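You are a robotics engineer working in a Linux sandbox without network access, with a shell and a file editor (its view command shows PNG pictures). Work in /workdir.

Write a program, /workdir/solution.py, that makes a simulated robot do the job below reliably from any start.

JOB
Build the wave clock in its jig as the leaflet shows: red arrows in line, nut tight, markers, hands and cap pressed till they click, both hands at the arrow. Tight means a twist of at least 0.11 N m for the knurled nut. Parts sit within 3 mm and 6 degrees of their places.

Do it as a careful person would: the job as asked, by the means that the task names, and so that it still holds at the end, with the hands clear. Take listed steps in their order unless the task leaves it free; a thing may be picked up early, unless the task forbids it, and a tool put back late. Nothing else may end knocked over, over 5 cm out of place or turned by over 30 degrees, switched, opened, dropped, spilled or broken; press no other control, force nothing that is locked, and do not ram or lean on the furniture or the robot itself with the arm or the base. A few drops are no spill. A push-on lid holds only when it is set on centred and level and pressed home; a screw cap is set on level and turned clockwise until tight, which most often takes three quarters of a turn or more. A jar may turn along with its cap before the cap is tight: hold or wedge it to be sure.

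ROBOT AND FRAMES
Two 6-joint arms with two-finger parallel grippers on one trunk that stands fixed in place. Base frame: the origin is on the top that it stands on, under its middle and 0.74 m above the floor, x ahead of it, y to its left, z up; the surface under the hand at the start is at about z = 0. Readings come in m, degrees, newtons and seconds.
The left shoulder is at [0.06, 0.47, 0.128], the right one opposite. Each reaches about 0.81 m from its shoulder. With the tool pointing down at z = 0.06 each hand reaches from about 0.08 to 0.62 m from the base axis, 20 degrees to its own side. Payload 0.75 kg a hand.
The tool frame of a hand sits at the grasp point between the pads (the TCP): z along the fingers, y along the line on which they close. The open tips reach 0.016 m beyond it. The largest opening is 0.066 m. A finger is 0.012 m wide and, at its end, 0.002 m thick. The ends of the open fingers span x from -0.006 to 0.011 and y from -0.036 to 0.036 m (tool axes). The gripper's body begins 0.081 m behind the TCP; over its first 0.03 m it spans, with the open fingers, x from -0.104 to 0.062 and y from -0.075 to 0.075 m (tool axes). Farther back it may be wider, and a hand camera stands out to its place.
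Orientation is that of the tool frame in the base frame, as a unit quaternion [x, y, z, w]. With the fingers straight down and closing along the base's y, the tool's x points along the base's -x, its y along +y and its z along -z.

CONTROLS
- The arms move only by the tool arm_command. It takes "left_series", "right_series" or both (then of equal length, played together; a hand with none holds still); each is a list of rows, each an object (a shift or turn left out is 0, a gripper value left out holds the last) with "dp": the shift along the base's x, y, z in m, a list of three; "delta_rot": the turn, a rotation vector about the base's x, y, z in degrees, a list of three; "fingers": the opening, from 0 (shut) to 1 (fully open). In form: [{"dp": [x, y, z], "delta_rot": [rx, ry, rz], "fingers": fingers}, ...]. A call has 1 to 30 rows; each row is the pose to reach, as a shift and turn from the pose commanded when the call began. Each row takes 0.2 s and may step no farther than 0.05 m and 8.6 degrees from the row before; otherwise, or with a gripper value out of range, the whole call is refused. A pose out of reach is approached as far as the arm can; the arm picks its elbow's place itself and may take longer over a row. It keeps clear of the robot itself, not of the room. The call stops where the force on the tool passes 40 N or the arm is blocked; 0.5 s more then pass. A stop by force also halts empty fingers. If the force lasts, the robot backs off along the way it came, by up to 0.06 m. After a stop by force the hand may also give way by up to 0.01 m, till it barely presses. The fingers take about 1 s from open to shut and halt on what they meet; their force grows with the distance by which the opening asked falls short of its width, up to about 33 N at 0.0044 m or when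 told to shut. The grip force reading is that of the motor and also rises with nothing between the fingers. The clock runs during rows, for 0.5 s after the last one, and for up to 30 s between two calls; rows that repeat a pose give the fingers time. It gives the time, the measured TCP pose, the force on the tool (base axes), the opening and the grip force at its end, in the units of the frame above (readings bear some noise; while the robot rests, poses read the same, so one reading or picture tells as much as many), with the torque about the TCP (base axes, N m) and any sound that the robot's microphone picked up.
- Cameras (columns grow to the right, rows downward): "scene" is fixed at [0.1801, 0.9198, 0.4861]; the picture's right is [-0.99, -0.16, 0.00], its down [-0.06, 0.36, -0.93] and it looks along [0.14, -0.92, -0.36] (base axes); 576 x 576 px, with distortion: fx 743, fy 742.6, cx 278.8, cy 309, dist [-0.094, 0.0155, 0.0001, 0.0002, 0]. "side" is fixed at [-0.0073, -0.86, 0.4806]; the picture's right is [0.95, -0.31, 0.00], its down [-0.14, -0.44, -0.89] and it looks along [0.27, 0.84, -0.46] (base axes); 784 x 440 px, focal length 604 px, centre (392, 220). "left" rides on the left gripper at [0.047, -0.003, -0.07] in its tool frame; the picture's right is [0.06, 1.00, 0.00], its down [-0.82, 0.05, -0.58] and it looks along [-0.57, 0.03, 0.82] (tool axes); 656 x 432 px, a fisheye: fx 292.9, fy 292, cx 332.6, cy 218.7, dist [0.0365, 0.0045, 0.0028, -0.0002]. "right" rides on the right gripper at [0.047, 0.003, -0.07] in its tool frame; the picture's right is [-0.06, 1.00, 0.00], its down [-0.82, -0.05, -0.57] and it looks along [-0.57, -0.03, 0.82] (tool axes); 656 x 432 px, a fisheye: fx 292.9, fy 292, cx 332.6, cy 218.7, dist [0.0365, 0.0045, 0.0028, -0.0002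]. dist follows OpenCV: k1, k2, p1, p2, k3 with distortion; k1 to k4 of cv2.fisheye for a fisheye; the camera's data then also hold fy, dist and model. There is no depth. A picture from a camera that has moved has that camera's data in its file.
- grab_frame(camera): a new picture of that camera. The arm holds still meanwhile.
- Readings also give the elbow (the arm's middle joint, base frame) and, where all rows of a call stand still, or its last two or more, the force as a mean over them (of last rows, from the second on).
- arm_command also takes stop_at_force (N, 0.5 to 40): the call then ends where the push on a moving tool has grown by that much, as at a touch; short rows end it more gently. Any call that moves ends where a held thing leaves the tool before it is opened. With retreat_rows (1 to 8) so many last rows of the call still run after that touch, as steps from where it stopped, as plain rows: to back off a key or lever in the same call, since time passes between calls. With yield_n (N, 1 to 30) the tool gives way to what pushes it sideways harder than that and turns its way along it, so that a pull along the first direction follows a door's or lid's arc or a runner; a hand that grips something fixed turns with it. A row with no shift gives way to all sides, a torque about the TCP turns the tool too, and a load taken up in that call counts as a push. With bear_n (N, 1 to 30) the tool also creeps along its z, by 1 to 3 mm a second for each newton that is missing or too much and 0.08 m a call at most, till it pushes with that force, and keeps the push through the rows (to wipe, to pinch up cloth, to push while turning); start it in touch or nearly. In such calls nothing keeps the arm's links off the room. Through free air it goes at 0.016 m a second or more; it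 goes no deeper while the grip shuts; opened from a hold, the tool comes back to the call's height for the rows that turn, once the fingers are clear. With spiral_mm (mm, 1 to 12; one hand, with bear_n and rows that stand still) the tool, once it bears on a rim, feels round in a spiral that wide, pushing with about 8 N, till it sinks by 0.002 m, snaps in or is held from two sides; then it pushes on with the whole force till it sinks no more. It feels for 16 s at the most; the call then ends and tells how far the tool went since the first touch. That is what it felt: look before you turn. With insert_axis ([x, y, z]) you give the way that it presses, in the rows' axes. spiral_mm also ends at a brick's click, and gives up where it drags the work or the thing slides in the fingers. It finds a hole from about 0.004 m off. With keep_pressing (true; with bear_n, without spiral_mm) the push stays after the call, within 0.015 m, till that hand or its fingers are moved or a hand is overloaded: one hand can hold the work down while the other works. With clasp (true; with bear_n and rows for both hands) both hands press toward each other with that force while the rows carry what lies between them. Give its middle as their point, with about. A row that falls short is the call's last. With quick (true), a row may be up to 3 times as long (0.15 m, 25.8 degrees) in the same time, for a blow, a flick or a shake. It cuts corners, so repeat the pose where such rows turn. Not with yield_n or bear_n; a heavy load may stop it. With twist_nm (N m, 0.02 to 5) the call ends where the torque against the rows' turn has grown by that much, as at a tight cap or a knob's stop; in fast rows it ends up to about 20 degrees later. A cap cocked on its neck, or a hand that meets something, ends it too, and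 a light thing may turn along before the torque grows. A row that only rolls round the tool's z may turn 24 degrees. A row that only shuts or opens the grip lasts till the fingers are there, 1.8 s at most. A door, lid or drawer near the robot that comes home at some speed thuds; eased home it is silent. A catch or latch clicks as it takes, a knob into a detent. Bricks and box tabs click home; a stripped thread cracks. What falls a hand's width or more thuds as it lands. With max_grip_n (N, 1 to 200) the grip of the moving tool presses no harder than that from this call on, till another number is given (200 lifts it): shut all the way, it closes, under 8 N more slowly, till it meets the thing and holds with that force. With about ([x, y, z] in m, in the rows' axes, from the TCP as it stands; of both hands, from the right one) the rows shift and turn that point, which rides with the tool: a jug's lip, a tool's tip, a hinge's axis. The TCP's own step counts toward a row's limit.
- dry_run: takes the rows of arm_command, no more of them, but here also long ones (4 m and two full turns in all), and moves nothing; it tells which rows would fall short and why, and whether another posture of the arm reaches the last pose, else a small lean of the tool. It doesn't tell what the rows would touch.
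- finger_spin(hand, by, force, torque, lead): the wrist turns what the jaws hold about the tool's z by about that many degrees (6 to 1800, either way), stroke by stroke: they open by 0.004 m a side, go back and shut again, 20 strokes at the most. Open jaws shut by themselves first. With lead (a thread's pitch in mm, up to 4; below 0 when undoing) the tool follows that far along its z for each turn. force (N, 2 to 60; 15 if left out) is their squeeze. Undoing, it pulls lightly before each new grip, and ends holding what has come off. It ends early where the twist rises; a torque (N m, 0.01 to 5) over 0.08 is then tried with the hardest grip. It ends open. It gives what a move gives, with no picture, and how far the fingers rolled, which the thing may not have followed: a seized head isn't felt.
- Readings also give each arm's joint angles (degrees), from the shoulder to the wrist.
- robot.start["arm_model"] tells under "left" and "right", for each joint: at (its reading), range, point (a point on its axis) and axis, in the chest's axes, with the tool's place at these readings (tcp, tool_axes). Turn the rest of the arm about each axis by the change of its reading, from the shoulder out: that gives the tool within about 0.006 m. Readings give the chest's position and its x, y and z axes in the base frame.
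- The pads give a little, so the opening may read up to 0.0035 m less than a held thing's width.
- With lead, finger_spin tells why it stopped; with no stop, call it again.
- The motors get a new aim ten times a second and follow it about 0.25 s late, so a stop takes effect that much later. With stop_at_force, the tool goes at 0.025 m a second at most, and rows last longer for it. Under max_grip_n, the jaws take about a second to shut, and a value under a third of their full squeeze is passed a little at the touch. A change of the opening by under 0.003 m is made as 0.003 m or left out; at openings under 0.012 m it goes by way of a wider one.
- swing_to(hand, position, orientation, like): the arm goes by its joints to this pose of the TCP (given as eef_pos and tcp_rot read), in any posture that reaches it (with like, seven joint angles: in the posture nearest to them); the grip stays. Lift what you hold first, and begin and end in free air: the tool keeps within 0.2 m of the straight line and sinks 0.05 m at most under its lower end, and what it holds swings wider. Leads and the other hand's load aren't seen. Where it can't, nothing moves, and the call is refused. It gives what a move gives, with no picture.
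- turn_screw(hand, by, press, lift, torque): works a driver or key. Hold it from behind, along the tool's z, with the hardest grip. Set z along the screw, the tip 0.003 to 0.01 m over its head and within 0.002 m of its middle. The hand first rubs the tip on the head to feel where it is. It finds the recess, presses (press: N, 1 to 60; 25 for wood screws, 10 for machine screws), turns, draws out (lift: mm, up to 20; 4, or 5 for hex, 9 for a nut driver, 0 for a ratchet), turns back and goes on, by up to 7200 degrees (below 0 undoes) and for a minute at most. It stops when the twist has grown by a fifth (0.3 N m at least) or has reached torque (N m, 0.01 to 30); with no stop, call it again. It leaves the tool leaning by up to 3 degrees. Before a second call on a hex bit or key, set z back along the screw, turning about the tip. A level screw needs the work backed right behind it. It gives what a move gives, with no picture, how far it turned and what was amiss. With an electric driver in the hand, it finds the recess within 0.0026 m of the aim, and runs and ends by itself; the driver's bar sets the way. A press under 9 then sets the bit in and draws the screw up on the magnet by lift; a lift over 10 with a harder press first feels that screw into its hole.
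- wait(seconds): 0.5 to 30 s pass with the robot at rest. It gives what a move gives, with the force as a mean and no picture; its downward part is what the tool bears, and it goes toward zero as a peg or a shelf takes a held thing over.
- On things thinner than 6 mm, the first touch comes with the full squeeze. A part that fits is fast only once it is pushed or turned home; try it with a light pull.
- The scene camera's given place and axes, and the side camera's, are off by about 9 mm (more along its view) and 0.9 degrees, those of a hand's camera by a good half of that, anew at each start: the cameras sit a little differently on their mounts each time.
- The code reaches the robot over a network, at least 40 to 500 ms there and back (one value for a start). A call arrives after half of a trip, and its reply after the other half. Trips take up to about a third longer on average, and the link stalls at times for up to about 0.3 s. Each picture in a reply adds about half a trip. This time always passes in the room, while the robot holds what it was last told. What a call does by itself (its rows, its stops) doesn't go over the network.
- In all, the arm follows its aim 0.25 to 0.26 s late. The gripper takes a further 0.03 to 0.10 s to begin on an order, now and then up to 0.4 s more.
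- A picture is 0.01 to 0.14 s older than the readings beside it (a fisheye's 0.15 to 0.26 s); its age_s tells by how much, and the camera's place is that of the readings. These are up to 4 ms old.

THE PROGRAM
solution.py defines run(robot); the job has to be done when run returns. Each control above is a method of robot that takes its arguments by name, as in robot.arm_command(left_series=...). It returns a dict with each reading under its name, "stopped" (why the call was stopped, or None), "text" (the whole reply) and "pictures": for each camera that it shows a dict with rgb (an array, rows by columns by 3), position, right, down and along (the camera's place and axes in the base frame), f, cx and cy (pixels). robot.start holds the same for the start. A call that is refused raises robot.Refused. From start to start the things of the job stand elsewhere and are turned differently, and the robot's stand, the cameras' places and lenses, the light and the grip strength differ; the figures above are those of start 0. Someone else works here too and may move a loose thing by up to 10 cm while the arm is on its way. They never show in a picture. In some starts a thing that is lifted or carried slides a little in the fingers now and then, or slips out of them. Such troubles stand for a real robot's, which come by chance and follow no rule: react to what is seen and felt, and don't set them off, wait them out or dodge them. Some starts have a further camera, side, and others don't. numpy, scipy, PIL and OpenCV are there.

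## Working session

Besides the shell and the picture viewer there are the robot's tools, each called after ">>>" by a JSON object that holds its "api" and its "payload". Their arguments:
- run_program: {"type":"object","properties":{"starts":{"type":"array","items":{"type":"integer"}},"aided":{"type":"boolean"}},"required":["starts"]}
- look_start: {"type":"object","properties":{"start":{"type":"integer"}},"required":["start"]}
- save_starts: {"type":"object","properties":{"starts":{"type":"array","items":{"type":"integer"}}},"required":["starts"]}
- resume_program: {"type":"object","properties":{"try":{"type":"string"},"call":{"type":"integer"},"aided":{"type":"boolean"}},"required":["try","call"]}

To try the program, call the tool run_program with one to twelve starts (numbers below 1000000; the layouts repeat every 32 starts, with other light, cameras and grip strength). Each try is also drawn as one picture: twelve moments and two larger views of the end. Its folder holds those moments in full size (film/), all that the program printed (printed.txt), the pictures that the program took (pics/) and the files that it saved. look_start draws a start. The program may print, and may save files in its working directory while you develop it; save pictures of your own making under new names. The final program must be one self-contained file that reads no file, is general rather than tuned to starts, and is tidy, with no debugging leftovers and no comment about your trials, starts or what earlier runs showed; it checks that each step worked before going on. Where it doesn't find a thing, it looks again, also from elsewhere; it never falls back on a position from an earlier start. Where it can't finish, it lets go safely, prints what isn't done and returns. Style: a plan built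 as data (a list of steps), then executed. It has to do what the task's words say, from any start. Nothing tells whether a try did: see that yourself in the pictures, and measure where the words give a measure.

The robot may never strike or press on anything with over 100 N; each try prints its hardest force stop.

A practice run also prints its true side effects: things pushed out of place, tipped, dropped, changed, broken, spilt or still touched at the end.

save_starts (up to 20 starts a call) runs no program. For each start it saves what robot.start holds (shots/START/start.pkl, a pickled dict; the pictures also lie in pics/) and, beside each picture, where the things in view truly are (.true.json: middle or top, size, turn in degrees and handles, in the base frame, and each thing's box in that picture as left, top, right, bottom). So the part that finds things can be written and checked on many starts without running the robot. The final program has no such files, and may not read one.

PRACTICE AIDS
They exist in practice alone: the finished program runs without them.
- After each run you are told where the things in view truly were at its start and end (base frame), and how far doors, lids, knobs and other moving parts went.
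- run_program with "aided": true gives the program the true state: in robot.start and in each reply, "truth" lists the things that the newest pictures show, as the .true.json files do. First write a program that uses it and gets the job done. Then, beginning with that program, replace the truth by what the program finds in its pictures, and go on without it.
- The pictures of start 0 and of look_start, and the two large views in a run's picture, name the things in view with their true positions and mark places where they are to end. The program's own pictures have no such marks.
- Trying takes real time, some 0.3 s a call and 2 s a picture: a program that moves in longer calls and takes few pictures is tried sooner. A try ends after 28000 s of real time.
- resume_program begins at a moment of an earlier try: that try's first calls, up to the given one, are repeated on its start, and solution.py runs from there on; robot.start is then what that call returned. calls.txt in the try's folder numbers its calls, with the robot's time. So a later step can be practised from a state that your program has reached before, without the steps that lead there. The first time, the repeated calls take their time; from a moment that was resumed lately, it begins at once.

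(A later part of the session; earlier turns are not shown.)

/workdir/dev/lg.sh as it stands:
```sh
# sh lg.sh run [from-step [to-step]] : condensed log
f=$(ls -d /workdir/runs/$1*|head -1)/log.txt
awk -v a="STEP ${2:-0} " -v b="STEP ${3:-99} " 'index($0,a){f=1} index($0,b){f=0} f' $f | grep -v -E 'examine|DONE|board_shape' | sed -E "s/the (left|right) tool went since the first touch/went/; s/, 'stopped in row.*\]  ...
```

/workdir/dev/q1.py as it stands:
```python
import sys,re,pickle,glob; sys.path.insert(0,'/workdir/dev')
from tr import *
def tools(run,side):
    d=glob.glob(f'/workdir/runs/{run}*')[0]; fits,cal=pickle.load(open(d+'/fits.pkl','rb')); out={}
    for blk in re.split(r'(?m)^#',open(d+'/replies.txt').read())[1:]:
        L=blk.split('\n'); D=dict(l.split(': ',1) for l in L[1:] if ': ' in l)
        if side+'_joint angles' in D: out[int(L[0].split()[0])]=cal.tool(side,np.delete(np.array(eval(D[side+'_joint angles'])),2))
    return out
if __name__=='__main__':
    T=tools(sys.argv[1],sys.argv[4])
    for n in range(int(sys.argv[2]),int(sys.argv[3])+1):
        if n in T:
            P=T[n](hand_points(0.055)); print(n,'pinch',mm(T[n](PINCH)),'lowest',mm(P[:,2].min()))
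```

```bash
cd /workdir; for r in 035_start8 035_start10 035_start13; do echo == $r; W=175 sh dev/lg.sh $r 25 | grep -v 'fit refit'; done
```

```text
== 035_start8
#424 STEP 25 hour hand clicked on
#428 plan_move hour hand [463.5 -262.7 16.1] yaw-90.5 tilt0.1 right gripyaw [0.91 0.26 0.33] lean 20/20 depth 1.5 to dial [354.6 48.1 63.5] yaw1.1 tilt0.0 q [ 36. 31. 85. -18.
#430 fit take hour hand d [0.1 0.3 0.0] [-0. -0. -0.] sup 0.68/128 -> [463.6 -262.4 16.1] yaw-90.5 tilt0.1
#434 take w 0.0123
#437 fit measure_load hour hand d [-0.3 0.1 1.5] [ 0. -0.7 -2.3] sup 0.85/132 -> [-0.3 0.1 1.5]
#446 down [-0.5 0.0 9.8] [ 0.3 -0. 0.1] F [-0.3 -1.2 1.7] w 0.0123
#447 push4 [-0.3 0.0 9.3] [ 0.3 -0.2 0.2] F [1.6 5.6 7.7] w 0.0123
#448 NOTE right it sank and bears again or is held from two sides ['went: [0.0008 0.0 -0.0075]' at [347.4 45.8 79.3] w 0.0123
#448 spiral [0.6 -0.1 1.8] [ 0.8 -0.7 0.2] F [0.4 1.5 4.1] w 0.0123
#449 NOTE right None ['heard: snap'] at [347.2 45.6 78.3] w 0.0123
#449 push12 [0.4 -0.3 0.8] [-0.1 -0.2 0.3] F [ 1.4 3.5 13.4] w 0.0123
#450 push3 [0.1 -0.5 1.0] [-0.3 -0. 0.1] F [-3.4 -8.9 0. ] w 0.012
#450 let_go [354.6 47.9 64.5] yaw2.0 tilt0.3 miss [0.1 -0.5 1.0]
#457 see hour hand d [0.2 -0.2 -0.5] [354.7 48.3 63.0] yaw-0.4 tilt1.0 sup 0.81/183 dial [353.8 47.8 55.0] yaw1.8 tilt0.0 jig yaw -0.3
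#457 STEP 26 minute hand clicked on
#461 plan_move minute hand [463.8 -137.8 16.3] yaw-90.5 tilt0.6 right gripyaw [0.84 0.5 0.22] lean 16/15 depth 1.5 to dial [353.8 47.8 71.7] yaw1.8 tilt0.0 q [ 45. 43. 63. -13
#463 fit take minute hand d [-0.0 0.6 0.0] [-0. 0. 0.2] sup 0.77/134 -> [463.8 -137.3 16.3] yaw-90.3 tilt0.6
#470 take w 0.012
#472 fit measure_load minute hand d [0.3 0.1 3.2] [-0.1 -0.7 10.6] sup 0.68/79 -> [0.3 0.1 3.2]
#476 NOTE right it sank and bears again or is held from two sides ['went: [-0.0001 -0.002 -0.0085]' 'heard: snap' at [348.4 44.8 87.7] w 0.012
#476 spiral [0.3 -1.1 2.8] [ 1.4 -0.9 0.3] F [ 0.5 -0.5 1.1] w 0.012
#476 let_go [354.5 47.3 74.6] yaw2.1 tilt1.7 miss [0.3 -1.1 2.8]
#483 see minute hand d [-0.0 -0.5 0.4] [354.0 47.5 72.1] yaw1.0 tilt0.9 sup 0.63/188 dial [353.5 46.9 55.0] yaw2.0 tilt0.0 jig yaw -0.3
#483 STEP 27 red cap clicked on
#487 plan_move red cap [316.7 -358.3 0.0] yaw-0.0 tilt0.0 right lean 15/15 depth 1.5 to dial [353.5 46.9 79.7] yaw62.0 tilt0.0 q [ 31. -4. 141. -17. 35. 62.] [60. 41. 53. 3. 7
#489 fit take red cap d [0.2 0.1 0.0] [-0. 0. -0.] sup 0.97/60 -> [316.9 -358.1 0.0] yaw-0.0 tilt0.0
#494 take w 0.0105
#496 fit measure_load red cap d [0.0 -0.1 0.4] [ 0. -0. -0.] sup 1.00/31 -> [0.0 -0.1 0.4]
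#498 down [0.7 1.4 5.5] [ 0.3 -0.3 0. ] F [1.2 2.4 2.4] w 0.0105
#499 push4 [0.6 1.2 5.4] [ 0.5 -0.3 -0. ] F [-0.6 -1.3 5.3] w 0.0105
#500 NOTE right None ['went: [-0.0008 -0.0011 -0.0033]'] at [353.9 47.1 100.7] w 0.0105
#500 spiral [0.0 -0.2 2.3] [ 0.9 -0.9 -0.2] F [-2.4 -5.2 10. ] w 0.0105
#501 NOTE right None ['heard: snap'] at [354.1 47.0 97.6] w 0.0108
#501 push12 [0.2 -0.3 -0.8] [ 0.1 -0.3 0.2] F [ 2.2 5.6 27.1] w 0.0108
#502 push3 [0.2 -0.3 -0.7] [ 0. -0.1 0.2] F [-3.1 -6. 13. ] w 0.0108
#502 let_go [353.9 46.5 79.0] yaw62.1 tilt0.1 miss [0.2 -0.3 -0.7]
#509 see red cap d [0.4 0.3 0.8] [354.1 47.2 80.5] yaw1.9 tilt0.2 sup 0.96/95 dial [353.5 47.0 55.0] yaw1.9 tilt0.0 jig yaw -0.3
#509 STEP 28 clock looked over
#516 fit check_clock minute hand d [0.3 -0.3 1.0] [-0.1 0.1 -0.2] sup 0.56/203 -> [353.8 47.5 72.7] yaw1.7 tilt0.1
#516 fit check_clock red cap d [0.4 0.1 0.8] [-0. 0. 0.] sup 0.92/83 -> [353.9 47.8 80.5] yaw62.0 tilt0.0
== 035_start10
#566 STEP 25 hour hand clicked on
#570 plan_move hour hand [430.1 -290.1 16.0] yaw-97.2 tilt0.0 right gripyaw [1.0 -0.0 0.0] lean 0/0 depth 3.5 to dial [301.4 1.3 63.5] yaw0.8 tilt0.0 q [ 27. 20. 102. -3. 59. 
#572 fit take hour hand d [0.2 0.5 0.0] [-0. -0. -0.1] sup 0.74/142 -> [430.3 -289.6 16.0] yaw-97.3 tilt0.0
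#578 take w 0.013
#581 fit measure_load hour hand d [-0.3 -0.0 0.7] [ 0.1 -1.7 -0.7] sup 0.93/142 -> [-0.3 -0.0 0.7]
#588 down [0.4 0.4 9.0] [ 0.2 -0.1 -0.4] F [-2. -5. 2.1] w 0.013
#589 push4 [0.4 0.5 8.9] [ 0.2 -0.2 -0.3] F [-2.7 -2.6 2.5] w 0.013
#590 NOTE right it sank and bears again or is held from two sides ['went: [-0.0002 -0.0002 -0.008]' 'heard: snap' at [297.7 1.5 79.9] w 0.013
#590 spiral [-0.1 0.2 0.7] [ 0.2 -0.1 -0.5] F [2.7 5. 2.5] w 0.013
#590 let_go [301.3 1.7 64.2] yaw0.1 tilt0.2 miss [-0.1 0.2 0.7]
#597 see hour hand d [0.0 -0.1 0.5] [301.4 1.3 64.0] yaw0.0 tilt1.3 sup 0.87/200 dial [301.4 1.2 55.0] yaw0.5 tilt0.0 jig yaw 0.2
#597 STEP 26 minute hand clicked on
#601 plan_move minute hand [445.8 -165.7 16.0] yaw-97.2 tilt0.0 right gripyaw [1.0 -0.0 0.09] lean 5/5 depth 2.5 to dial [301.4 1.2 71.7] yaw0.5 tilt0.0 q [ 41. 36. 74. -6. 74
#603 fit take minute hand d [-0.0 0.3 0.0] [-0. 0. 0.1] sup 0.67/102 -> [445.8 -165.4 16.0] yaw-97.0 tilt0.0
#610 take w 0.013
#612 fit measure_load minute hand d [-0.5 -0.0 1.4] [0. 1. 0.1] sup 0.77/86 -> [-0.5 -0.0 1.4]
#620 down [0.3 0.2 7.9] [ 0.1 -0.1 0.1] F [-3.2 -1.6 0.1] w 0.013
#621 push4 [-0.5 -0.1 5.9] [0.1 0. 0.1] F [2. 4.6 2.1] w 0.013
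#622 NOTE right it sank and bears again or is held from two sides ['went: [-0.0001 -0.0003 -0.001]' 'heard: snap' at [296.3 1.4 88.9] w 0.013
#622 spiral [-0.2 -0.1 1.3] [ 0.7 -0.5 -0.4] F [1.4 2. 1.8] w 0.013
#622 let_go [301.6 1.6 73.0] yaw0.1 tilt0.8 miss [-0.2 -0.1 1.3]
#629 see minute hand d [-0.2 0.1 1.0] [301.4 1.6 72.7] yaw-0.1 tilt1.3 sup 0.64/193 dial [301.5 1.1 55.0] yaw0.5 tilt0.0 jig yaw 0.2
#629 STEP 27 red cap clicked on
#633 plan_move red cap [362.5 -435.8 -0.0] yaw-0.0 tilt0.0 right lean 5/5 depth 2.5 to dial [301.5 1.1 79.7] yaw60.5 tilt0.0 q [ 7. 2. 132. -2. 42. -8.] [64. 34. 64. -3. 77. 4
#635 fit take red cap d [0.3 0.2 0.0] [ 0. 0. -0.] sup 0.97/56 -> [362.8 -435.6 -0.0] yaw-0.0 tilt0.0
#639 take w 0.0109
#641 fit measure_load red cap d [-0.3 -0.0 -0.1] [ 0. -0.2 -0. ] sup 1.00/29 -> [-0.3 -0.0 -0.1]
#646 down [0.3 0.6 1.8] [-0.2 -0. -0.1] F [2.5 5.7 4.4] w 0.0109
#647 push4 [0.2 0.5 1.8] [ 0.1 -0. -0.1] F [0.5 3.1 4.4] w 0.0109
#648 NOTE right None ['went: [-0.0002 -0.0002 -0.0001]'] at [302.6 3.8 98.1] w 0.0109
#648 spiral [-0.1 0.2 1.8] [ 0.7 -0.6 -1.3] F [-0.4 -4.3 7.5] w 0.0109
#649 NOTE right None ['heard: snap'] at [302.9 4.2 96.9] w 0.0109
#649 push12 [0.2 0.6 0.5] [ 0.1 -0. 0.8] F [ 2.1 2.2 20.4] w 0.0109
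#650 push3 [0.2 0.6 0.5] [0. 0.1 0.8] F [ 0.2 -2. 9.5] w 0.0109
#650 let_go [301.6 1.8 80.2] yaw61.4 tilt0.1 miss [0.2 0.6 0.5]
#657 see red cap d [0.1 0.3 0.9] [301.5 1.5 80.6] yaw0.6 tilt0.1 sup 0.96/90 dial [301.5 1.2 55.0] yaw0.6 tilt0.0 jig yaw 0.2
#657 STEP 28 clock looked over
#664 fit check_clock minute hand d [-0.3 -0.1 0.8] [-0.1 0.1 0. ] sup 0.49/201 -> [301.3 2.0 72.5] yaw0.7 tilt0.1
#664 fit check_clock red cap d [-0.1 0.1 0.5] [-0. -0. -0.] sup 0.91/92 -> [301.6 2.2 80.2] yaw60.6 tilt0.0
== 035_start13
#488 STEP 25 hour hand clicked on
#492 plan_move hour hand [452.7 -220.9 16.1] yaw-74.9 tilt0.1 right gripyaw [0.81 0.5 0.3] lean 20/20 depth 1.5 to dial [299.5 100.0 63.5] yaw-1.0 tilt0.0 q [ 41. 28. 91. -21.
#494 fit take hour hand d [-0.2 0.1 0.0] [-0. -0. 0.] sup 0.73/120 -> [452.5 -220.8 16.1] yaw-74.9 tilt0.1
#497 take w 0.0124
#499 fit measure_load hour hand d [0.0 0.1 0.1] [-0. 0.8 0.7] sup 0.94/141 -> [0.0 0.1 0.1]
#508 down [0.4 -0.2 7.9] [ 0.1 -0.3 0.2] F [ 4.6 14.6 3.7] w 0.0124
#509 push4 [-0.4 -0.7 7.6] [ 0.2 -0. 0. ] F [-0.7 -3.7 -0.7] w 0.0122
#510 NOTE right it sank and bears again or is held from two sides ['went: [0.0001 -0.0001 -0.0013]' 'heard: snap' at [293.7 96.4 79.5] w 0.0122
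#510 spiral [-0.1 -0.2 -0.6] [ 1.1 -0.9 -0. ] F [0.4 2.6 0.5] w 0.0122
#510 let_go [300.2 99.9 63.1] yaw-1.4 tilt1.4 miss [-0.1 -0.2 -0.6]
#519 see hour hand d [-0.1 0.3 0.4] [300.0 100.1 63.9] yaw2.5 tilt0.2 sup 0.90/204 dial [299.9 100.3 55.0] yaw-1.3 tilt0.0 jig yaw 0.1
#519 STEP 26 minute hand clicked on
#524 plan_move minute hand [420.0 -100.4 16.2] yaw-75.0 tilt0.5 right gripyaw [0.81 0.5 0.3] lean 20/20 depth 1.5 to dial [299.9 100.3 71.7] yaw-1.3 tilt0.0 q [ 53. 40. 68. -1
#526 fit take minute hand d [-0.3 0.2 0.0] [0. 0. 0.1] sup 0.81/153 -> [419.7 -100.2 16.2] yaw-74.8 tilt0.5
#533 take w 0.0124
#535 fit measure_load minute hand d [0.8 0.0 0.5] [-0. -0.7 -0.3] sup 0.72/106 -> [0.8 0.0 0.5]
#538 down [-0.2 0.1 8.6] [ 0.3 -0.1 -0.1] F [1.4 5. 2.6] w 0.0124
#539 push4 [-0.2 -0.0 8.5] [ 0.2 -0. -0.1] F [-2.4 -6.9 1.8] w 0.0124
#540 NOTE right it sank and bears again or is held from two sides ['went: [-0.0003 -0.001 -0.0082]' 'heard: snap' at [292.6 95.5 86.7] w 0.0122
#540 spiral [-0.3 -0.7 0.3] [ 0.6 -0.3 0.2] F [-1.7 -4.2 -2. ] w 0.0122
#540 let_go [299.6 99.5 72.1] yaw-1.0 tilt0.7 miss [-0.3 -0.7 0.3]
#549 see minute hand d [-0.3 -0.6 1.1] [299.5 99.4 72.8] yaw1.9 tilt0.4 sup 0.63/164 dial [299.6 99.8 55.0] yaw-0.8 tilt0.0 jig yaw 0.1
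#549 STEP 27 red cap clicked on
#554 plan_move red cap [309.6 -274.6 0.1] yaw-0.0 tilt0.0 right lean 20/20 depth 0.5 to dial [299.6 99.8 79.7] yaw74.2 tilt0.0 q [ 26. 3. 134. 31. 40. -81.] [65. 43. 50. 5. 68
#556 fit take red cap d [-0.1 -0.2 0.0] [ 0. 0. -0.] sup 1.00/54 -> [309.5 -274.8 0.1] yaw-0.0 tilt0.0
#561 take w 0.0108
#563 fit measure_load red cap d [-0.1 -0.0 0.6] [ 0. -0.5 -0. ] sup 1.00/24 -> [-0.1 -0.0 0.6]
#569 down [0.3 0.1 2.4] [ 0.1 -0.1 0. ] F [2.7 5.4 0.4] w 0.0108
#570 push4 [0.2 -0.0 2.3] [ 0. -0.1 0. ] F [2.4 5.5 4.5] w 0.0108
#571 NOTE right None ['went: [0.0003 0.0008 -0.0002]'] at [299.0 98.0 100.6] w 0.0108
#571 spiral [0.3 1.1 2.1] [ 1.3 -0.4 -0.6] F [ 1.2 2.2 14.9] w 0.0108
#572 NOTE right None ['heard: snap'] at [298.9 97.6 96.7] w 0.011
#572 push12 [0.2 0.7 -1.7] [-0.2 -0.3 1.3] F [-1.4 -2.8 24.7] w 0.011
#573 push3 [0.4 0.7 -1.7] [-0.1 -0.1 1.2] F [ 0. 0.3 15.7] w 0.011
#573 let_go [299.8 99.8 78.0] yaw75.5 tilt0.1 miss [0.4 0.7 -1.7]
#581 see red cap d [0.7 1.6 1.0] [300.0 100.7 80.7] yaw-0.6 tilt0.1 sup 1.00/86 dial [300.0 100.8 55.0] yaw-0.5 tilt0.0 jig yaw 0.1
#581 STEP 28 clock looked over
#587 fit check_clock minute hand d [-0.1 -0.5 0.9] [-0.1 0.1 2.9] sup 0.58/217 -> [299.9 100.3 72.6] yaw2.4 tilt0.2
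#587 fit check_clock red cap d [0.1 -0.2 0.6] [-0. -0. -0.] sup 0.95/92 -> [300.1 100.6 80.3] yaw74.5 tilt0.0
```

```bash
cd /workdir/dev; python3 sf.py 035_start13:499 035_start13:519:see 035_start13:535 035_start13:549:see 035_start8:463 035_start8:472; cd ..; W=200 sh dev/lg.sh 035_start13 25 27 | grep 'fit refit'
```

```text
#499 fit refit dial_shape d [0.6 -0.2 0.5] [ 0. -0. -0.4] sup 0.94/127 -> [300.1 99.8 55.5] yaw-1.4 tilt0.0
#519 fit refit dial_shape d [-0.2 0.5 0.4] [-0. -0. 0.1] sup 0.89/274 -> [299.9 100.3 55.4] yaw-1.3 tilt0.0
#535 fit refit dial_shape d [-0.1 -0.3 0.4] [ 0. -0. 0.1] sup 0.91/121 -> [299.8 100.0 55.4] yaw-1.2 tilt0.0
#549 fit refit dial_shape d [-0.2 -0.3 0.5] [-0.1 -0. 0.4] sup 0.90/283 -> [299.6 99.8 55.5] yaw-0.8 tilt0.1
```

View /workdir/tmp/m.png

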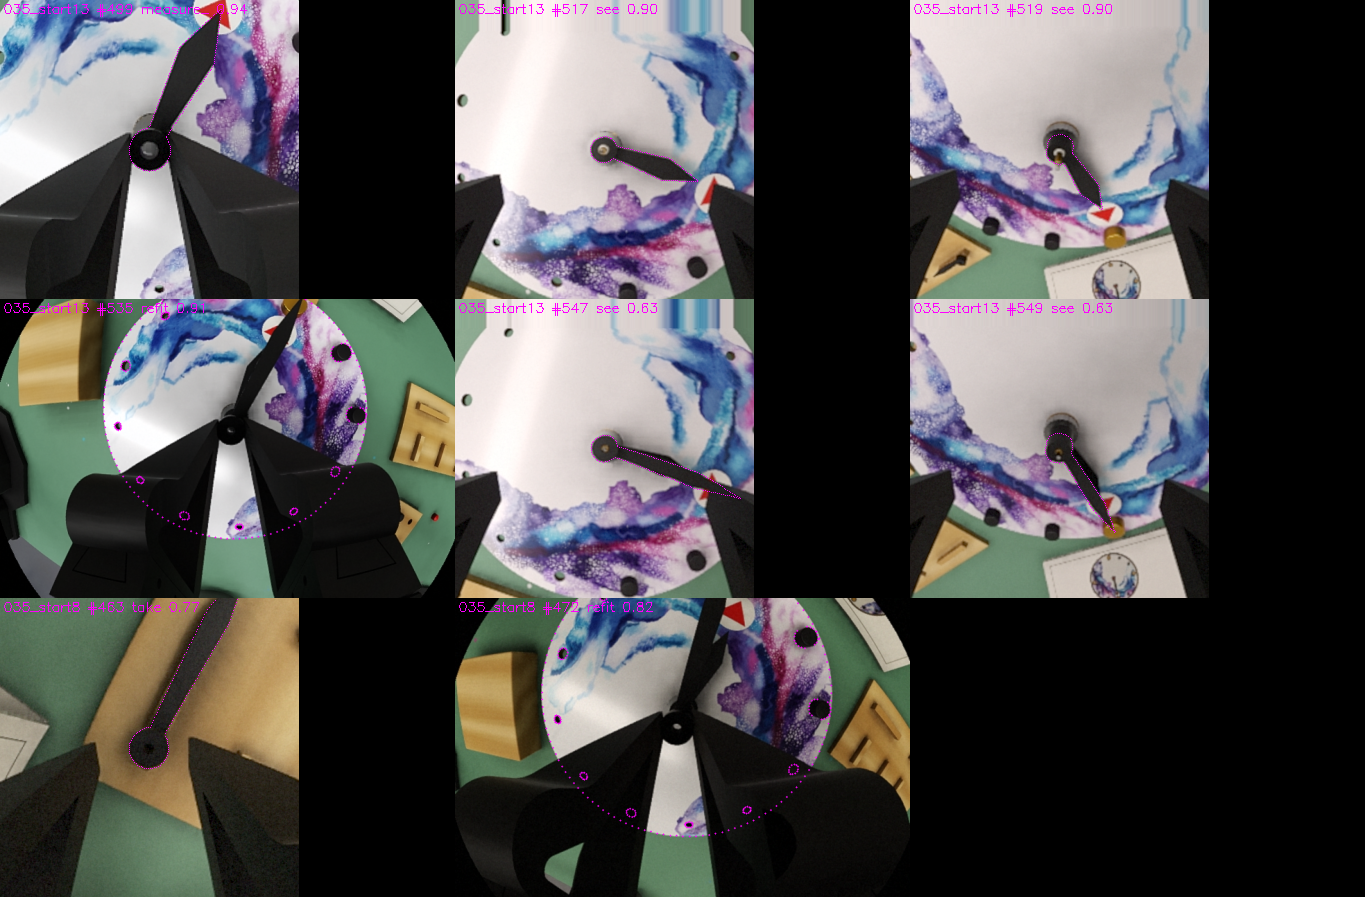

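```bash
cd /workdir; W=175 sh dev/lg.sh 035_start5 7 8 | head -24; echo; W=175 sh dev/lg.sh 035_start13 8 9; echo; W=175 sh dev/lg.sh 035_start10 17 18 | head -8; cd dev; python3 sf.py 035_start5:183 035_start5:196 035_start10:451
```

```text
#172 STEP 7 room for the dial
#181 plan_move small [355.0 2.3 11.9] yaw0.0 tilt0.0 right lean 20/20 depth 0.5 to rack [358.7 -139.0 13.5] yaw59.1 tilt0.0 q [ 55. 36. 77. 11. 54. -43.] [ 47. 16. 111. 3. 36.
#183 fit take small d [0.9 -0.6 -0.0] [-0. 0. -0.] sup 0.21/14 -> [355.9 1.7 11.9] yaw-0.0 tilt0.0
#183 PRINT Setback: the small is no longer where it was seen.
#183 RECOVER
#194 plan_move small [355.0 2.1 11.9] yaw-0.0 tilt0.0 right lean 20/20 depth 0.5 to rack [358.7 -139.0 13.5] yaw59.1 tilt0.0 q [ 55. 36. 77. 11. 54. -43.] [ 47. 16. 111. 3. 36
#196 fit take small d [1.1 -1.0 -0.0] [-0. 0. -0.] sup 0.16/11 -> [356.1 1.1 11.9] yaw-0.0 tilt0.0
#196 PRINT Setback: the small is no longer where it was seen.
#196 RECOVER
#207 plan_move small [355.2 2.1 11.8] yaw0.0 tilt0.1 right lean 20/20 depth 0.5 to rack [358.7 -139.0 13.5] yaw59.1 tilt0.0 q [ 55. 36. 77. 11. 54. -43.] [ 47. 16. 111. 3. 36.
#209 fit take small d [0.7 -0.6 -0.0] [ 0. -0. -0.] sup 0.21/15 -> [355.9 1.6 11.8] yaw0.0 tilt0.1
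#209 PRINT Setback: the small is no longer where it was seen.
#209 RECOVER
#220 plan_move small [355.2 2.3 11.7] yaw0.0 tilt0.1 right lean 20/20 depth 0.5 to rack [358.7 -139.0 13.5] yaw59.1 tilt0.0 q [ 55. 36. 77. 11. 54. -43.] [ 47. 16. 111. 3. 36.
#222 fit take small d [0.7 -0.7 -0.0] [ 0. -0. -0.] sup 0.20/14 -> [355.9 1.6 11.7] yaw0.0 tilt0.1
#222 PRINT Setback: the small is no longer where it was seen.

#159 STEP 8 dial on the posts arrows in line
#164 fit refit dial_shape d [-0.1 -0.2 0.2] [-0.1 -0. -0. ] sup 0.94/312 -> [280.6 318.1 46.2] yaw-2.0 tilt0.1
#164 plan_dial_grip [326.6 397.8 66.5] yaw-30.0 tilt100.0 q [-16. 32. 115. 46. 102. 113.] [ 17. 34. 111. 78. 89. 123.]
#167 fit take_dial dial_shape d [-0.1 0.1 -0.0] [-0.1 0. -0.2] sup 0.71/127 -> [280.5 318.2 46.0] yaw-2.2 tilt0.1
#174 fit watch_dial dial_shape d [-2.6 -3.7 -2.7] [ 0.9 -0.6 -0.1] sup 0.81/142 -> [296.9 95.5 112.4] yaw-0.3 tilt7.5
#174 fit watch_dial dial_shape d [-0.0 -0.0 -0.0] [ 0. -0. 0.] sup 0.81/142 -> [296.9 95.5 112.4] yaw-0.3 tilt7.5
#176 fit watch_dial dial_shape d [-0.0 0.1 -1.0] [-0. -0. -0.] sup 0.80/152 -> [299.2 98.9 97.2] yaw-0.1 tilt6.2
#176 fit watch_dial dial_shape d [0.0 -0.0 -0.0] [0. 0. 0.] sup 0.80/152 -> [299.2 98.9 97.2] yaw-0.1 tilt6.2
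#178 fit watch_dial dial_shape d [0.0 -0.0 -1.0] [-0.2 0.1 -0. ] sup 0.85/163 -> [299.8 98.7 70.1] yaw-0.1 tilt6.2
#178 fit watch_dial dial_shape d [0.0 0.0 -0.0] [ 0. 0. -0.] sup 0.85/163 -> [299.8 98.7 70.1] yaw-0.1 tilt6.2
#186 fit watch_dial dial_shape d [0.7 0.9 -4.9] [-0.6 0.2 0. ] sup 0.95/207 -> [300.7 99.9 50.1] yaw0.1 tilt0.6
#186 fit watch_dial dial_shape d [0.0 0.0 -0.0] [0. 0. 0.] sup 0.95/207 -> [300.7 99.9 50.1] yaw0.1 tilt0.6
#188 PRINT Setback: the dial does not lie right on its posts.
#188 RECOVER
#193 fit refit dial_shape d [0.3 1.2 0.4] [-0.1 -0. 0. ] sup 0.94/314 -> [301.0 101.0 55.4] yaw0.2 tilt0.1
#193 plan_dial_grip [230.5 160.2 75.5] yaw50.0 tilt100.0 q [ 85. 13. 156. -132. 71. 82.] [ 86. 18. 156. -133. 77. 85.]
#195 fit take_dial dial_shape d [-0.4 -0.6 0.2] [-0.1 -0.1 -0.2] sup 0.57/102 -> [300.6 100.4 55.2] yaw-0.0 tilt0.1
#202 fit watch_dial dial_shape d [0.4 -3.8 -0.3] [0.5 0.4 0.3] sup 0.87/157 -> [300.5 96.4 114.2] yaw0.7 tilt7.1
#202 fit watch_dial dial_shape d [0.0 -0.0 -0.0] [0. 0. 0.] sup 0.87/157 -> [300.5 96.4 114.2] yaw0.7 tilt7.1
#204 fit watch_dial dial_shape d [-0.0 -0.0 0.3] [ 0. -0. -0.1] sup 0.90/173 -> [300.0 98.4 97.1] yaw0.2 tilt6.7
#204 fit watch_dial dial_shape d [-0.0 0.0 -0.0] [-0. -0. -0.] sup 0.90/174 -> [300.0 98.5 97.1] yaw0.2 tilt6.7
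#206 fit watch_dial dial_shape d [0.3 0.7 0.3] [0. 0. 0.1] sup 0.90/188 -> [300.7 100.7 71.1] yaw0.5 tilt6.9
#206 fit watch_dial dial_shape d [0.0 0.0 0.0] [-0. 0. 0.] sup 0.90/188 -> [300.7 100.7 71.1] yaw0.5 tilt6.9
#208 fit watch_dial dial_shape d [-0.1 -0.2 -0.1] [ 0. -0. -0.1] sup 0.88/184 -> [299.2 98.5 71.1] yaw0.1 tilt6.8
#208 fit watch_dial dial_shape d [-0.0 0.0 -0.0] [ 0. -0. -0.] sup 0.88/184 -> [299.2 98.5 71.1] yaw0.1 tilt6.8
#210 fit watch_dial dial_shape d [0.1 -0.3 0.3] [ 0. 0. -0.] sup 0.90/188 -> [300.6 100.4 70.8] yaw0.6 tilt6.9
#210 fit watch_dial dial_shape d [0.0 -0.0 0.0] [-0. 0. 0.] sup 0.90/188 -> [300.6 100.4 70.8] yaw0.6 tilt6.9
#212 fit watch_dial dial_shape d [-0.1 -0.2 0.2] [-0. 0. -0.] sup 0.91/190 -> [300.7 100.2 70.8] yaw0.6 tilt6.9
#212 fit watch_dial dial_shape d [0.0 -0.0 0.0] [-0. 0. 0.] sup 0.91/190 -> [300.7 100.2 70.8] yaw0.6 tilt6.9
#214 fit watch_dial dial_shape d [0.2 0.3 -0.1] [ 0.1 -0. 0. ] sup 0.90/187 -> [300.8 100.4 70.3] yaw0.6 tilt6.6
#214 fit watch_dial dial_shape d [-0.0 0.0 0.0] [0. 0. 0.] sup 0.90/187 -> [300.8 100.4 70.3] yaw0.6 tilt6.6
#216 fit watch_dial dial_shape d [0.2 0.2 0.2] [-0.1 0.1 0. ] sup 0.90/188 -> [300.5 99.0 70.6] yaw0.3 tilt6.6
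#216 fit watch_dial dial_shape d [0.0 0.0 0.0] [-0. 0. 0.] sup 0.90/188 -> [300.5 99.0 70.6] yaw0.3 tilt6.6
#224 fit watch_dial dial_shape d [-0.4 1.3 2.2] [ 0. -0.1 0.3] sup 0.91/199 -> [299.5 100.2 57.2] yaw0.5 tilt0.1
#224 fit watch_dial dial_shape d [-0.0 -0.0 0.0] [-0. 0. 0.] sup 0.91/199 -> [299.5 100.2 57.2] yaw0.5 tilt0.1
#226 PRINT Setback: the dial does not lie right on its posts.
#226 RECOVER
#231 fit refit dial_shape d [-0.7 0.5 0.4] [-0.1 -0. -0.1] sup 0.94/311 -> [298.8 100.7 55.4] yaw0.4 tilt0.1
#231 plan_dial_grip [228.3 159.9 75.5] yaw50.0 tilt100.0 q [ 86. 13. 156. -132. 71. 81.] [ 85. 18. 156. -133. 77. 85.]
#233 fit take_dial dial_shape d [-0.2 -0.6 0.0] [-0.1 -0.1 -0.2] sup 0.57/101 -> [298.6 100.2 55.0] yaw0.2 tilt0.1
#241 fit watch_dial dial_shape d [2.6 -4.2 -1.2] [ 0.4 0.4 -0. ] sup 0.89/160 -> [303.4 97.0 113.4] yaw0.7 tilt7.1
#241 fit watch_dial dial_shape d [0.0 -0.0 -0.0] [ 0. 0. -0.] sup 0.89/160 -> [303.4 97.0 113.4] yaw0.7 tilt7.1
#243 fit watch_dial dial_shape d [0.3 0.3 -0.1] [-0. -0. 0.] sup 0.92/173 -> [299.0 96.5 97.8] yaw-0.1 tilt6.3
#243 fit watch_dial dial_shape d [0.0 -0.0 -0.0] [ 0. -0. -0.] sup 0.92/173 -> [299.0 96.5 97.8] yaw-0.1 tilt6.3
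#245 fit watch_dial dial_shape d [-0.1 0.1 -0.2] [0. 0.1 0. ] sup 0.87/169 -> [300.0 99.3 94.6] yaw0.6 tilt6.9
#245 fit watch_dial dial_shape d [0.0 -0.0 0.0] [0. 0. 0.] sup 0.87/169 -> [300.0 99.3 94.6] yaw0.6 tilt6.9
#247 fit watch_dial dial_shape d [0.0 -0.1 -0.2] [-0.1 -0.1 -0. ] sup 0.89/182 -> [300.1 99.7 71.8] yaw0.4 tilt6.4
#247 fit watch_dial dial_shape d [-0.0 -0.0 0.0] [-0. -0. -0.] sup 0.89/182 -> [300.1 99.7 71.8] yaw0.4 tilt6.4
#249 fit watch_dial dial_shape d [0.0 0.1 -0.3] [0. 0.1 0. ] sup 0.90/185 -> [299.9 99.6 71.0] yaw0.5 tilt6.6
#249 fit watch_dial dial_shape d [0.0 0.0 0.0] [0. 0. 0.] sup 0.90/185 -> [299.9 99.6 71.0] yaw0.5 tilt6.6
#251 fit watch_dial dial_shape d [-0.0 0.0 -0.1] [ 0. 0. -0.] sup 0.89/182 -> [299.5 98.9 71.8] yaw0.3 tilt6.4
#251 fit watch_dial dial_shape d [0.0 0.0 -0.0] [0. 0. 0.] sup 0.89/182 -> [299.5 98.9 71.8] yaw0.3 tilt6.4
#253 fit watch_dial dial_shape d [-0.0 -0.3 -0.3] [-0. -0. -0.] sup 0.88/182 -> [299.5 98.7 70.1] yaw0.3 tilt6.7
#253 fit watch_dial dial_shape d [-0.0 0.0 -0.0] [ 0. -0. -0.] sup 0.88/182 -> [299.5 98.7 70.1] yaw0.3 tilt6.7
#255 fit watch_dial dial_shape d [0.1 0.2 0.0] [ 0. -0. 0.] sup 0.88/182 -> [299.7 98.4 71.5] yaw0.2 tilt6.5
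#255 fit watch_dial dial_shape d [0.0 0.0 -0.0] [-0. 0. 0.] sup 0.88/182 -> [299.7 98.4 71.5] yaw0.2 tilt6.5
#257 fit watch_dial dial_shape d [-0.1 -0.0 -0.2] [ 0. 0. -0.] sup 0.88/182 -> [299.7 98.6 71.3] yaw0.2 tilt6.5
#257 fit watch_dial dial_shape d [-0.0 0.0 -0.0] [-0. -0. -0.] sup 0.88/182 -> [299.7 98.6 71.3] yaw0.2 tilt6.5
#265 fit watch_dial dial_shape d [-1.1 0.9 -1.8] [-0.2 0.1 -0.1] sup 0.91/197 -> [298.9 99.8 53.2] yaw-0.0 tilt0.2
#265 fit watch_dial dial_shape d [0.0 0.0 -0.0] [ 0. -0. 0.] sup 0.91/197 -> [298.9 99.8 53.2] yaw-0.0 tilt0.2

#443 STEP 17 clicked in at 1
#449 plan_move small [437.1 -64.6 5.7] yaw-0.0 tilt0.0 right lean 5/5 depth 3.5 to dial [384.8 -45.4 55.0] yaw60.3 tilt0.0 q [ 47. 44. 62. -1. 70. -12.] [53. 37. 65. -2. 74. -
#451 fit take small d [1.1 -2.3 0.0] [-0. 0. 0.] sup 0.29/19 -> [438.2 -66.8 5.7] yaw-0.0 tilt0.0
#451 PRINT Setback: the small is no longer where it was seen.
#451 RECOVER
#472 plan_move small [486.0 -114.1 6.6] yaw126.2 tilt90.0 dial NONE
#472 plan_move small [486.0 -114.1 6.6] yaw126.2 tilt90.0 rack NONE
#472 plan_move small [486.0 -114.1 6.6] yaw126.2 tilt90.0 table NONE
```

View /workdir/tmp/m.png

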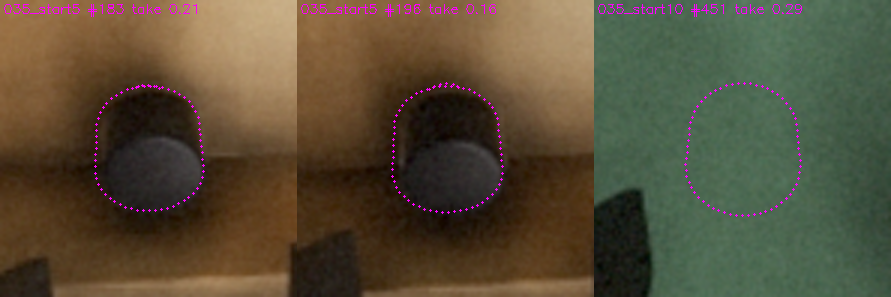

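```bash
cd /workdir/dev; python3 q1.py 035_start13 170 187 right; python3 q1.py 035_start13 200 225 right | awk 'NR%2==0';  cd ..; W=215 sh dev/lg.sh 035_start10 17 18 | tail -n +7 | grep -v 'fit refit'
```

```text
170 pinch [267.8, -447.6, 205.6] lowest 205.6
171 pinch [267.8, -447.6, 205.6] lowest 205.6
172 pinch [285.7, 59.7, 181.3] lowest 180.2
173 pinch [285.7, 59.6, 182.3] lowest 181.2
175 pinch [285.7, 59.7, 183.9] lowest 182.8
177 pinch [285.7, 59.6, 184.9] lowest 183.8
179 pinch [285.5, 59.3, 184.8] lowest 183.7
180 pinch [285.5, 59.2, 185.8] lowest 184.7
181 pinch [285.5, 59.2, 185.8] lowest 184.7
182 pinch [285.5, 59.2, 185.8] lowest 184.7
183 pinch [285.5, 59.2, 185.8] lowest 184.7
184 pinch [285.5, 59.2, 185.8] lowest 184.7
185 pinch [284.5, 59.5, 186.8] lowest 185.7
187 pinch [284.8, 59.2, 187.8] lowest 186.7
201 pinch [286.2, 57.0, 194.6] lowest 193.5
205 pinch [286.2, 56.9, 193.6] lowest 192.4
209 pinch [286.6, 56.8, 193.6] lowest 192.4
213 pinch [286.5, 56.6, 193.0] lowest 191.9
217 pinch [286.5, 56.6, 193.0] lowest 191.9
219 pinch [286.5, 56.6, 193.0] lowest 191.9
221 pinch [286.5, 56.6, 193.0] lowest 191.9
223 pinch [286.5, 56.6, 193.0] lowest 191.9
#472 plan_move small [486.0 -114.1 6.6] yaw126.2 tilt90.0 rack NONE
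#472 plan_move small [486.0 -114.1 6.6] yaw126.2 tilt90.0 table NONE
#472 plan_move small [486.0 -114.1 6.6] yaw126.2 tilt90.0 table NONE
#472 plan_move small [486.0 -114.1 6.6] yaw126.2 tilt90.0 table NONE
#472 plan_move small [486.0 -114.1 6.6] yaw126.2 tilt90.0 right lean 0/0 depth 4.5 to table [115.0 -70.0 6.9] yaw90.0 tilt90.0 q [ 40. 48. 55. -2. 78. -92.] [ 83. 20. 105. -2. 56. -6.]
#475 fit take small d [0.1 0.3 -0.0] [-0. -0. 0.5] sup 0.63/46 -> [486.1 -113.7 6.6] yaw126.7 tilt90.0
#482 take w 0.0114
#484 fit measure_load small d [-0.1 -0.0 -0.2] [-0. 0.9 -0. ] sup 0.72/26 -> [-0.1 -0.0 -0.2]
#487 let_go [114.8 -69.3 7.1] yaw-70.0 tilt90.2 miss [-0.1 0.7 0.2]
#494 plan_move small [114.6 -69.6 6.6] yaw87.1 tilt90.0 dial NONE
#494 plan_move small [114.6 -69.6 6.6] yaw87.1 tilt90.0 right lean 50/40 depth 2.5 to rack [260.0 -263.1 13.5] yaw44.2 tilt0.0 q [ 78. 9. 144. 153. 25. -164.] [ 46. 28. 101. -1. 92. 3.]
#496 fit take small d [0.0 0.8 0.0] [ 0. -0. -0.4] sup 0.89/64 -> [114.7 -68.8 6.6] yaw86.8 tilt90.0
#502 take w 0.0114
#505 fit measure_load small d [0.6 0.1 -1.4] [0. 0.5 0. ] sup 0.83/24 -> [0.6 0.1 -1.4]
#508 let_go [260.0 -262.8 13.8] yaw44.2 tilt0.3 miss [-0.2 -0.1 0.2]
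#515 plan_move small [259.7 -263.1 11.9] yaw0.0 tilt0.0 right lean 5/5 depth 3.5 to dial [384.8 -45.4 55.0] yaw60.3 tilt0.0 q [ 47. -2. 134. -3. 43. 3.] [53. 37. 65. -2. 74. -7.]
#517 fit take small d [0.0 -0.0 -0.0] [ 0. 0. -0.] sup 1.00/66 -> [259.7 -263.1 11.9] yaw0.0 tilt0.0
#523 take w 0.0114
#525 fit measure_load small d [0.0 -0.0 0.0] [0. 0. 0.] sup 0.84/26 -> [0.0 -0.0 0.0]
#534 down [1.2 -0.0 5.8] [ 0. -0.3 -0.2] F [-1.6 -2.7 -0.6] w 0.0114
#535 push4 [0.3 0.1 5.1] [-0.1 -0.1 -0.2] F [-4.8 -5.3 1.7] w 0.0114
#536 NOTE right it sank and bears again or is held from two sides ['went: [-0.0006 -0.0008 -0.0045]' 'heard: snap' at [386.2 -43.6 72.3] w 0.0114
#536 spiral [-0.5 -0.2 0.4] [ 0.2 -0.1 -0.2] F [-3.8 -4.3 -1.9] w 0.0114
#536 let_go [385.0 -45.8 55.4] yaw60.6 tilt0.2 miss [-0.5 -0.2 0.4]
```

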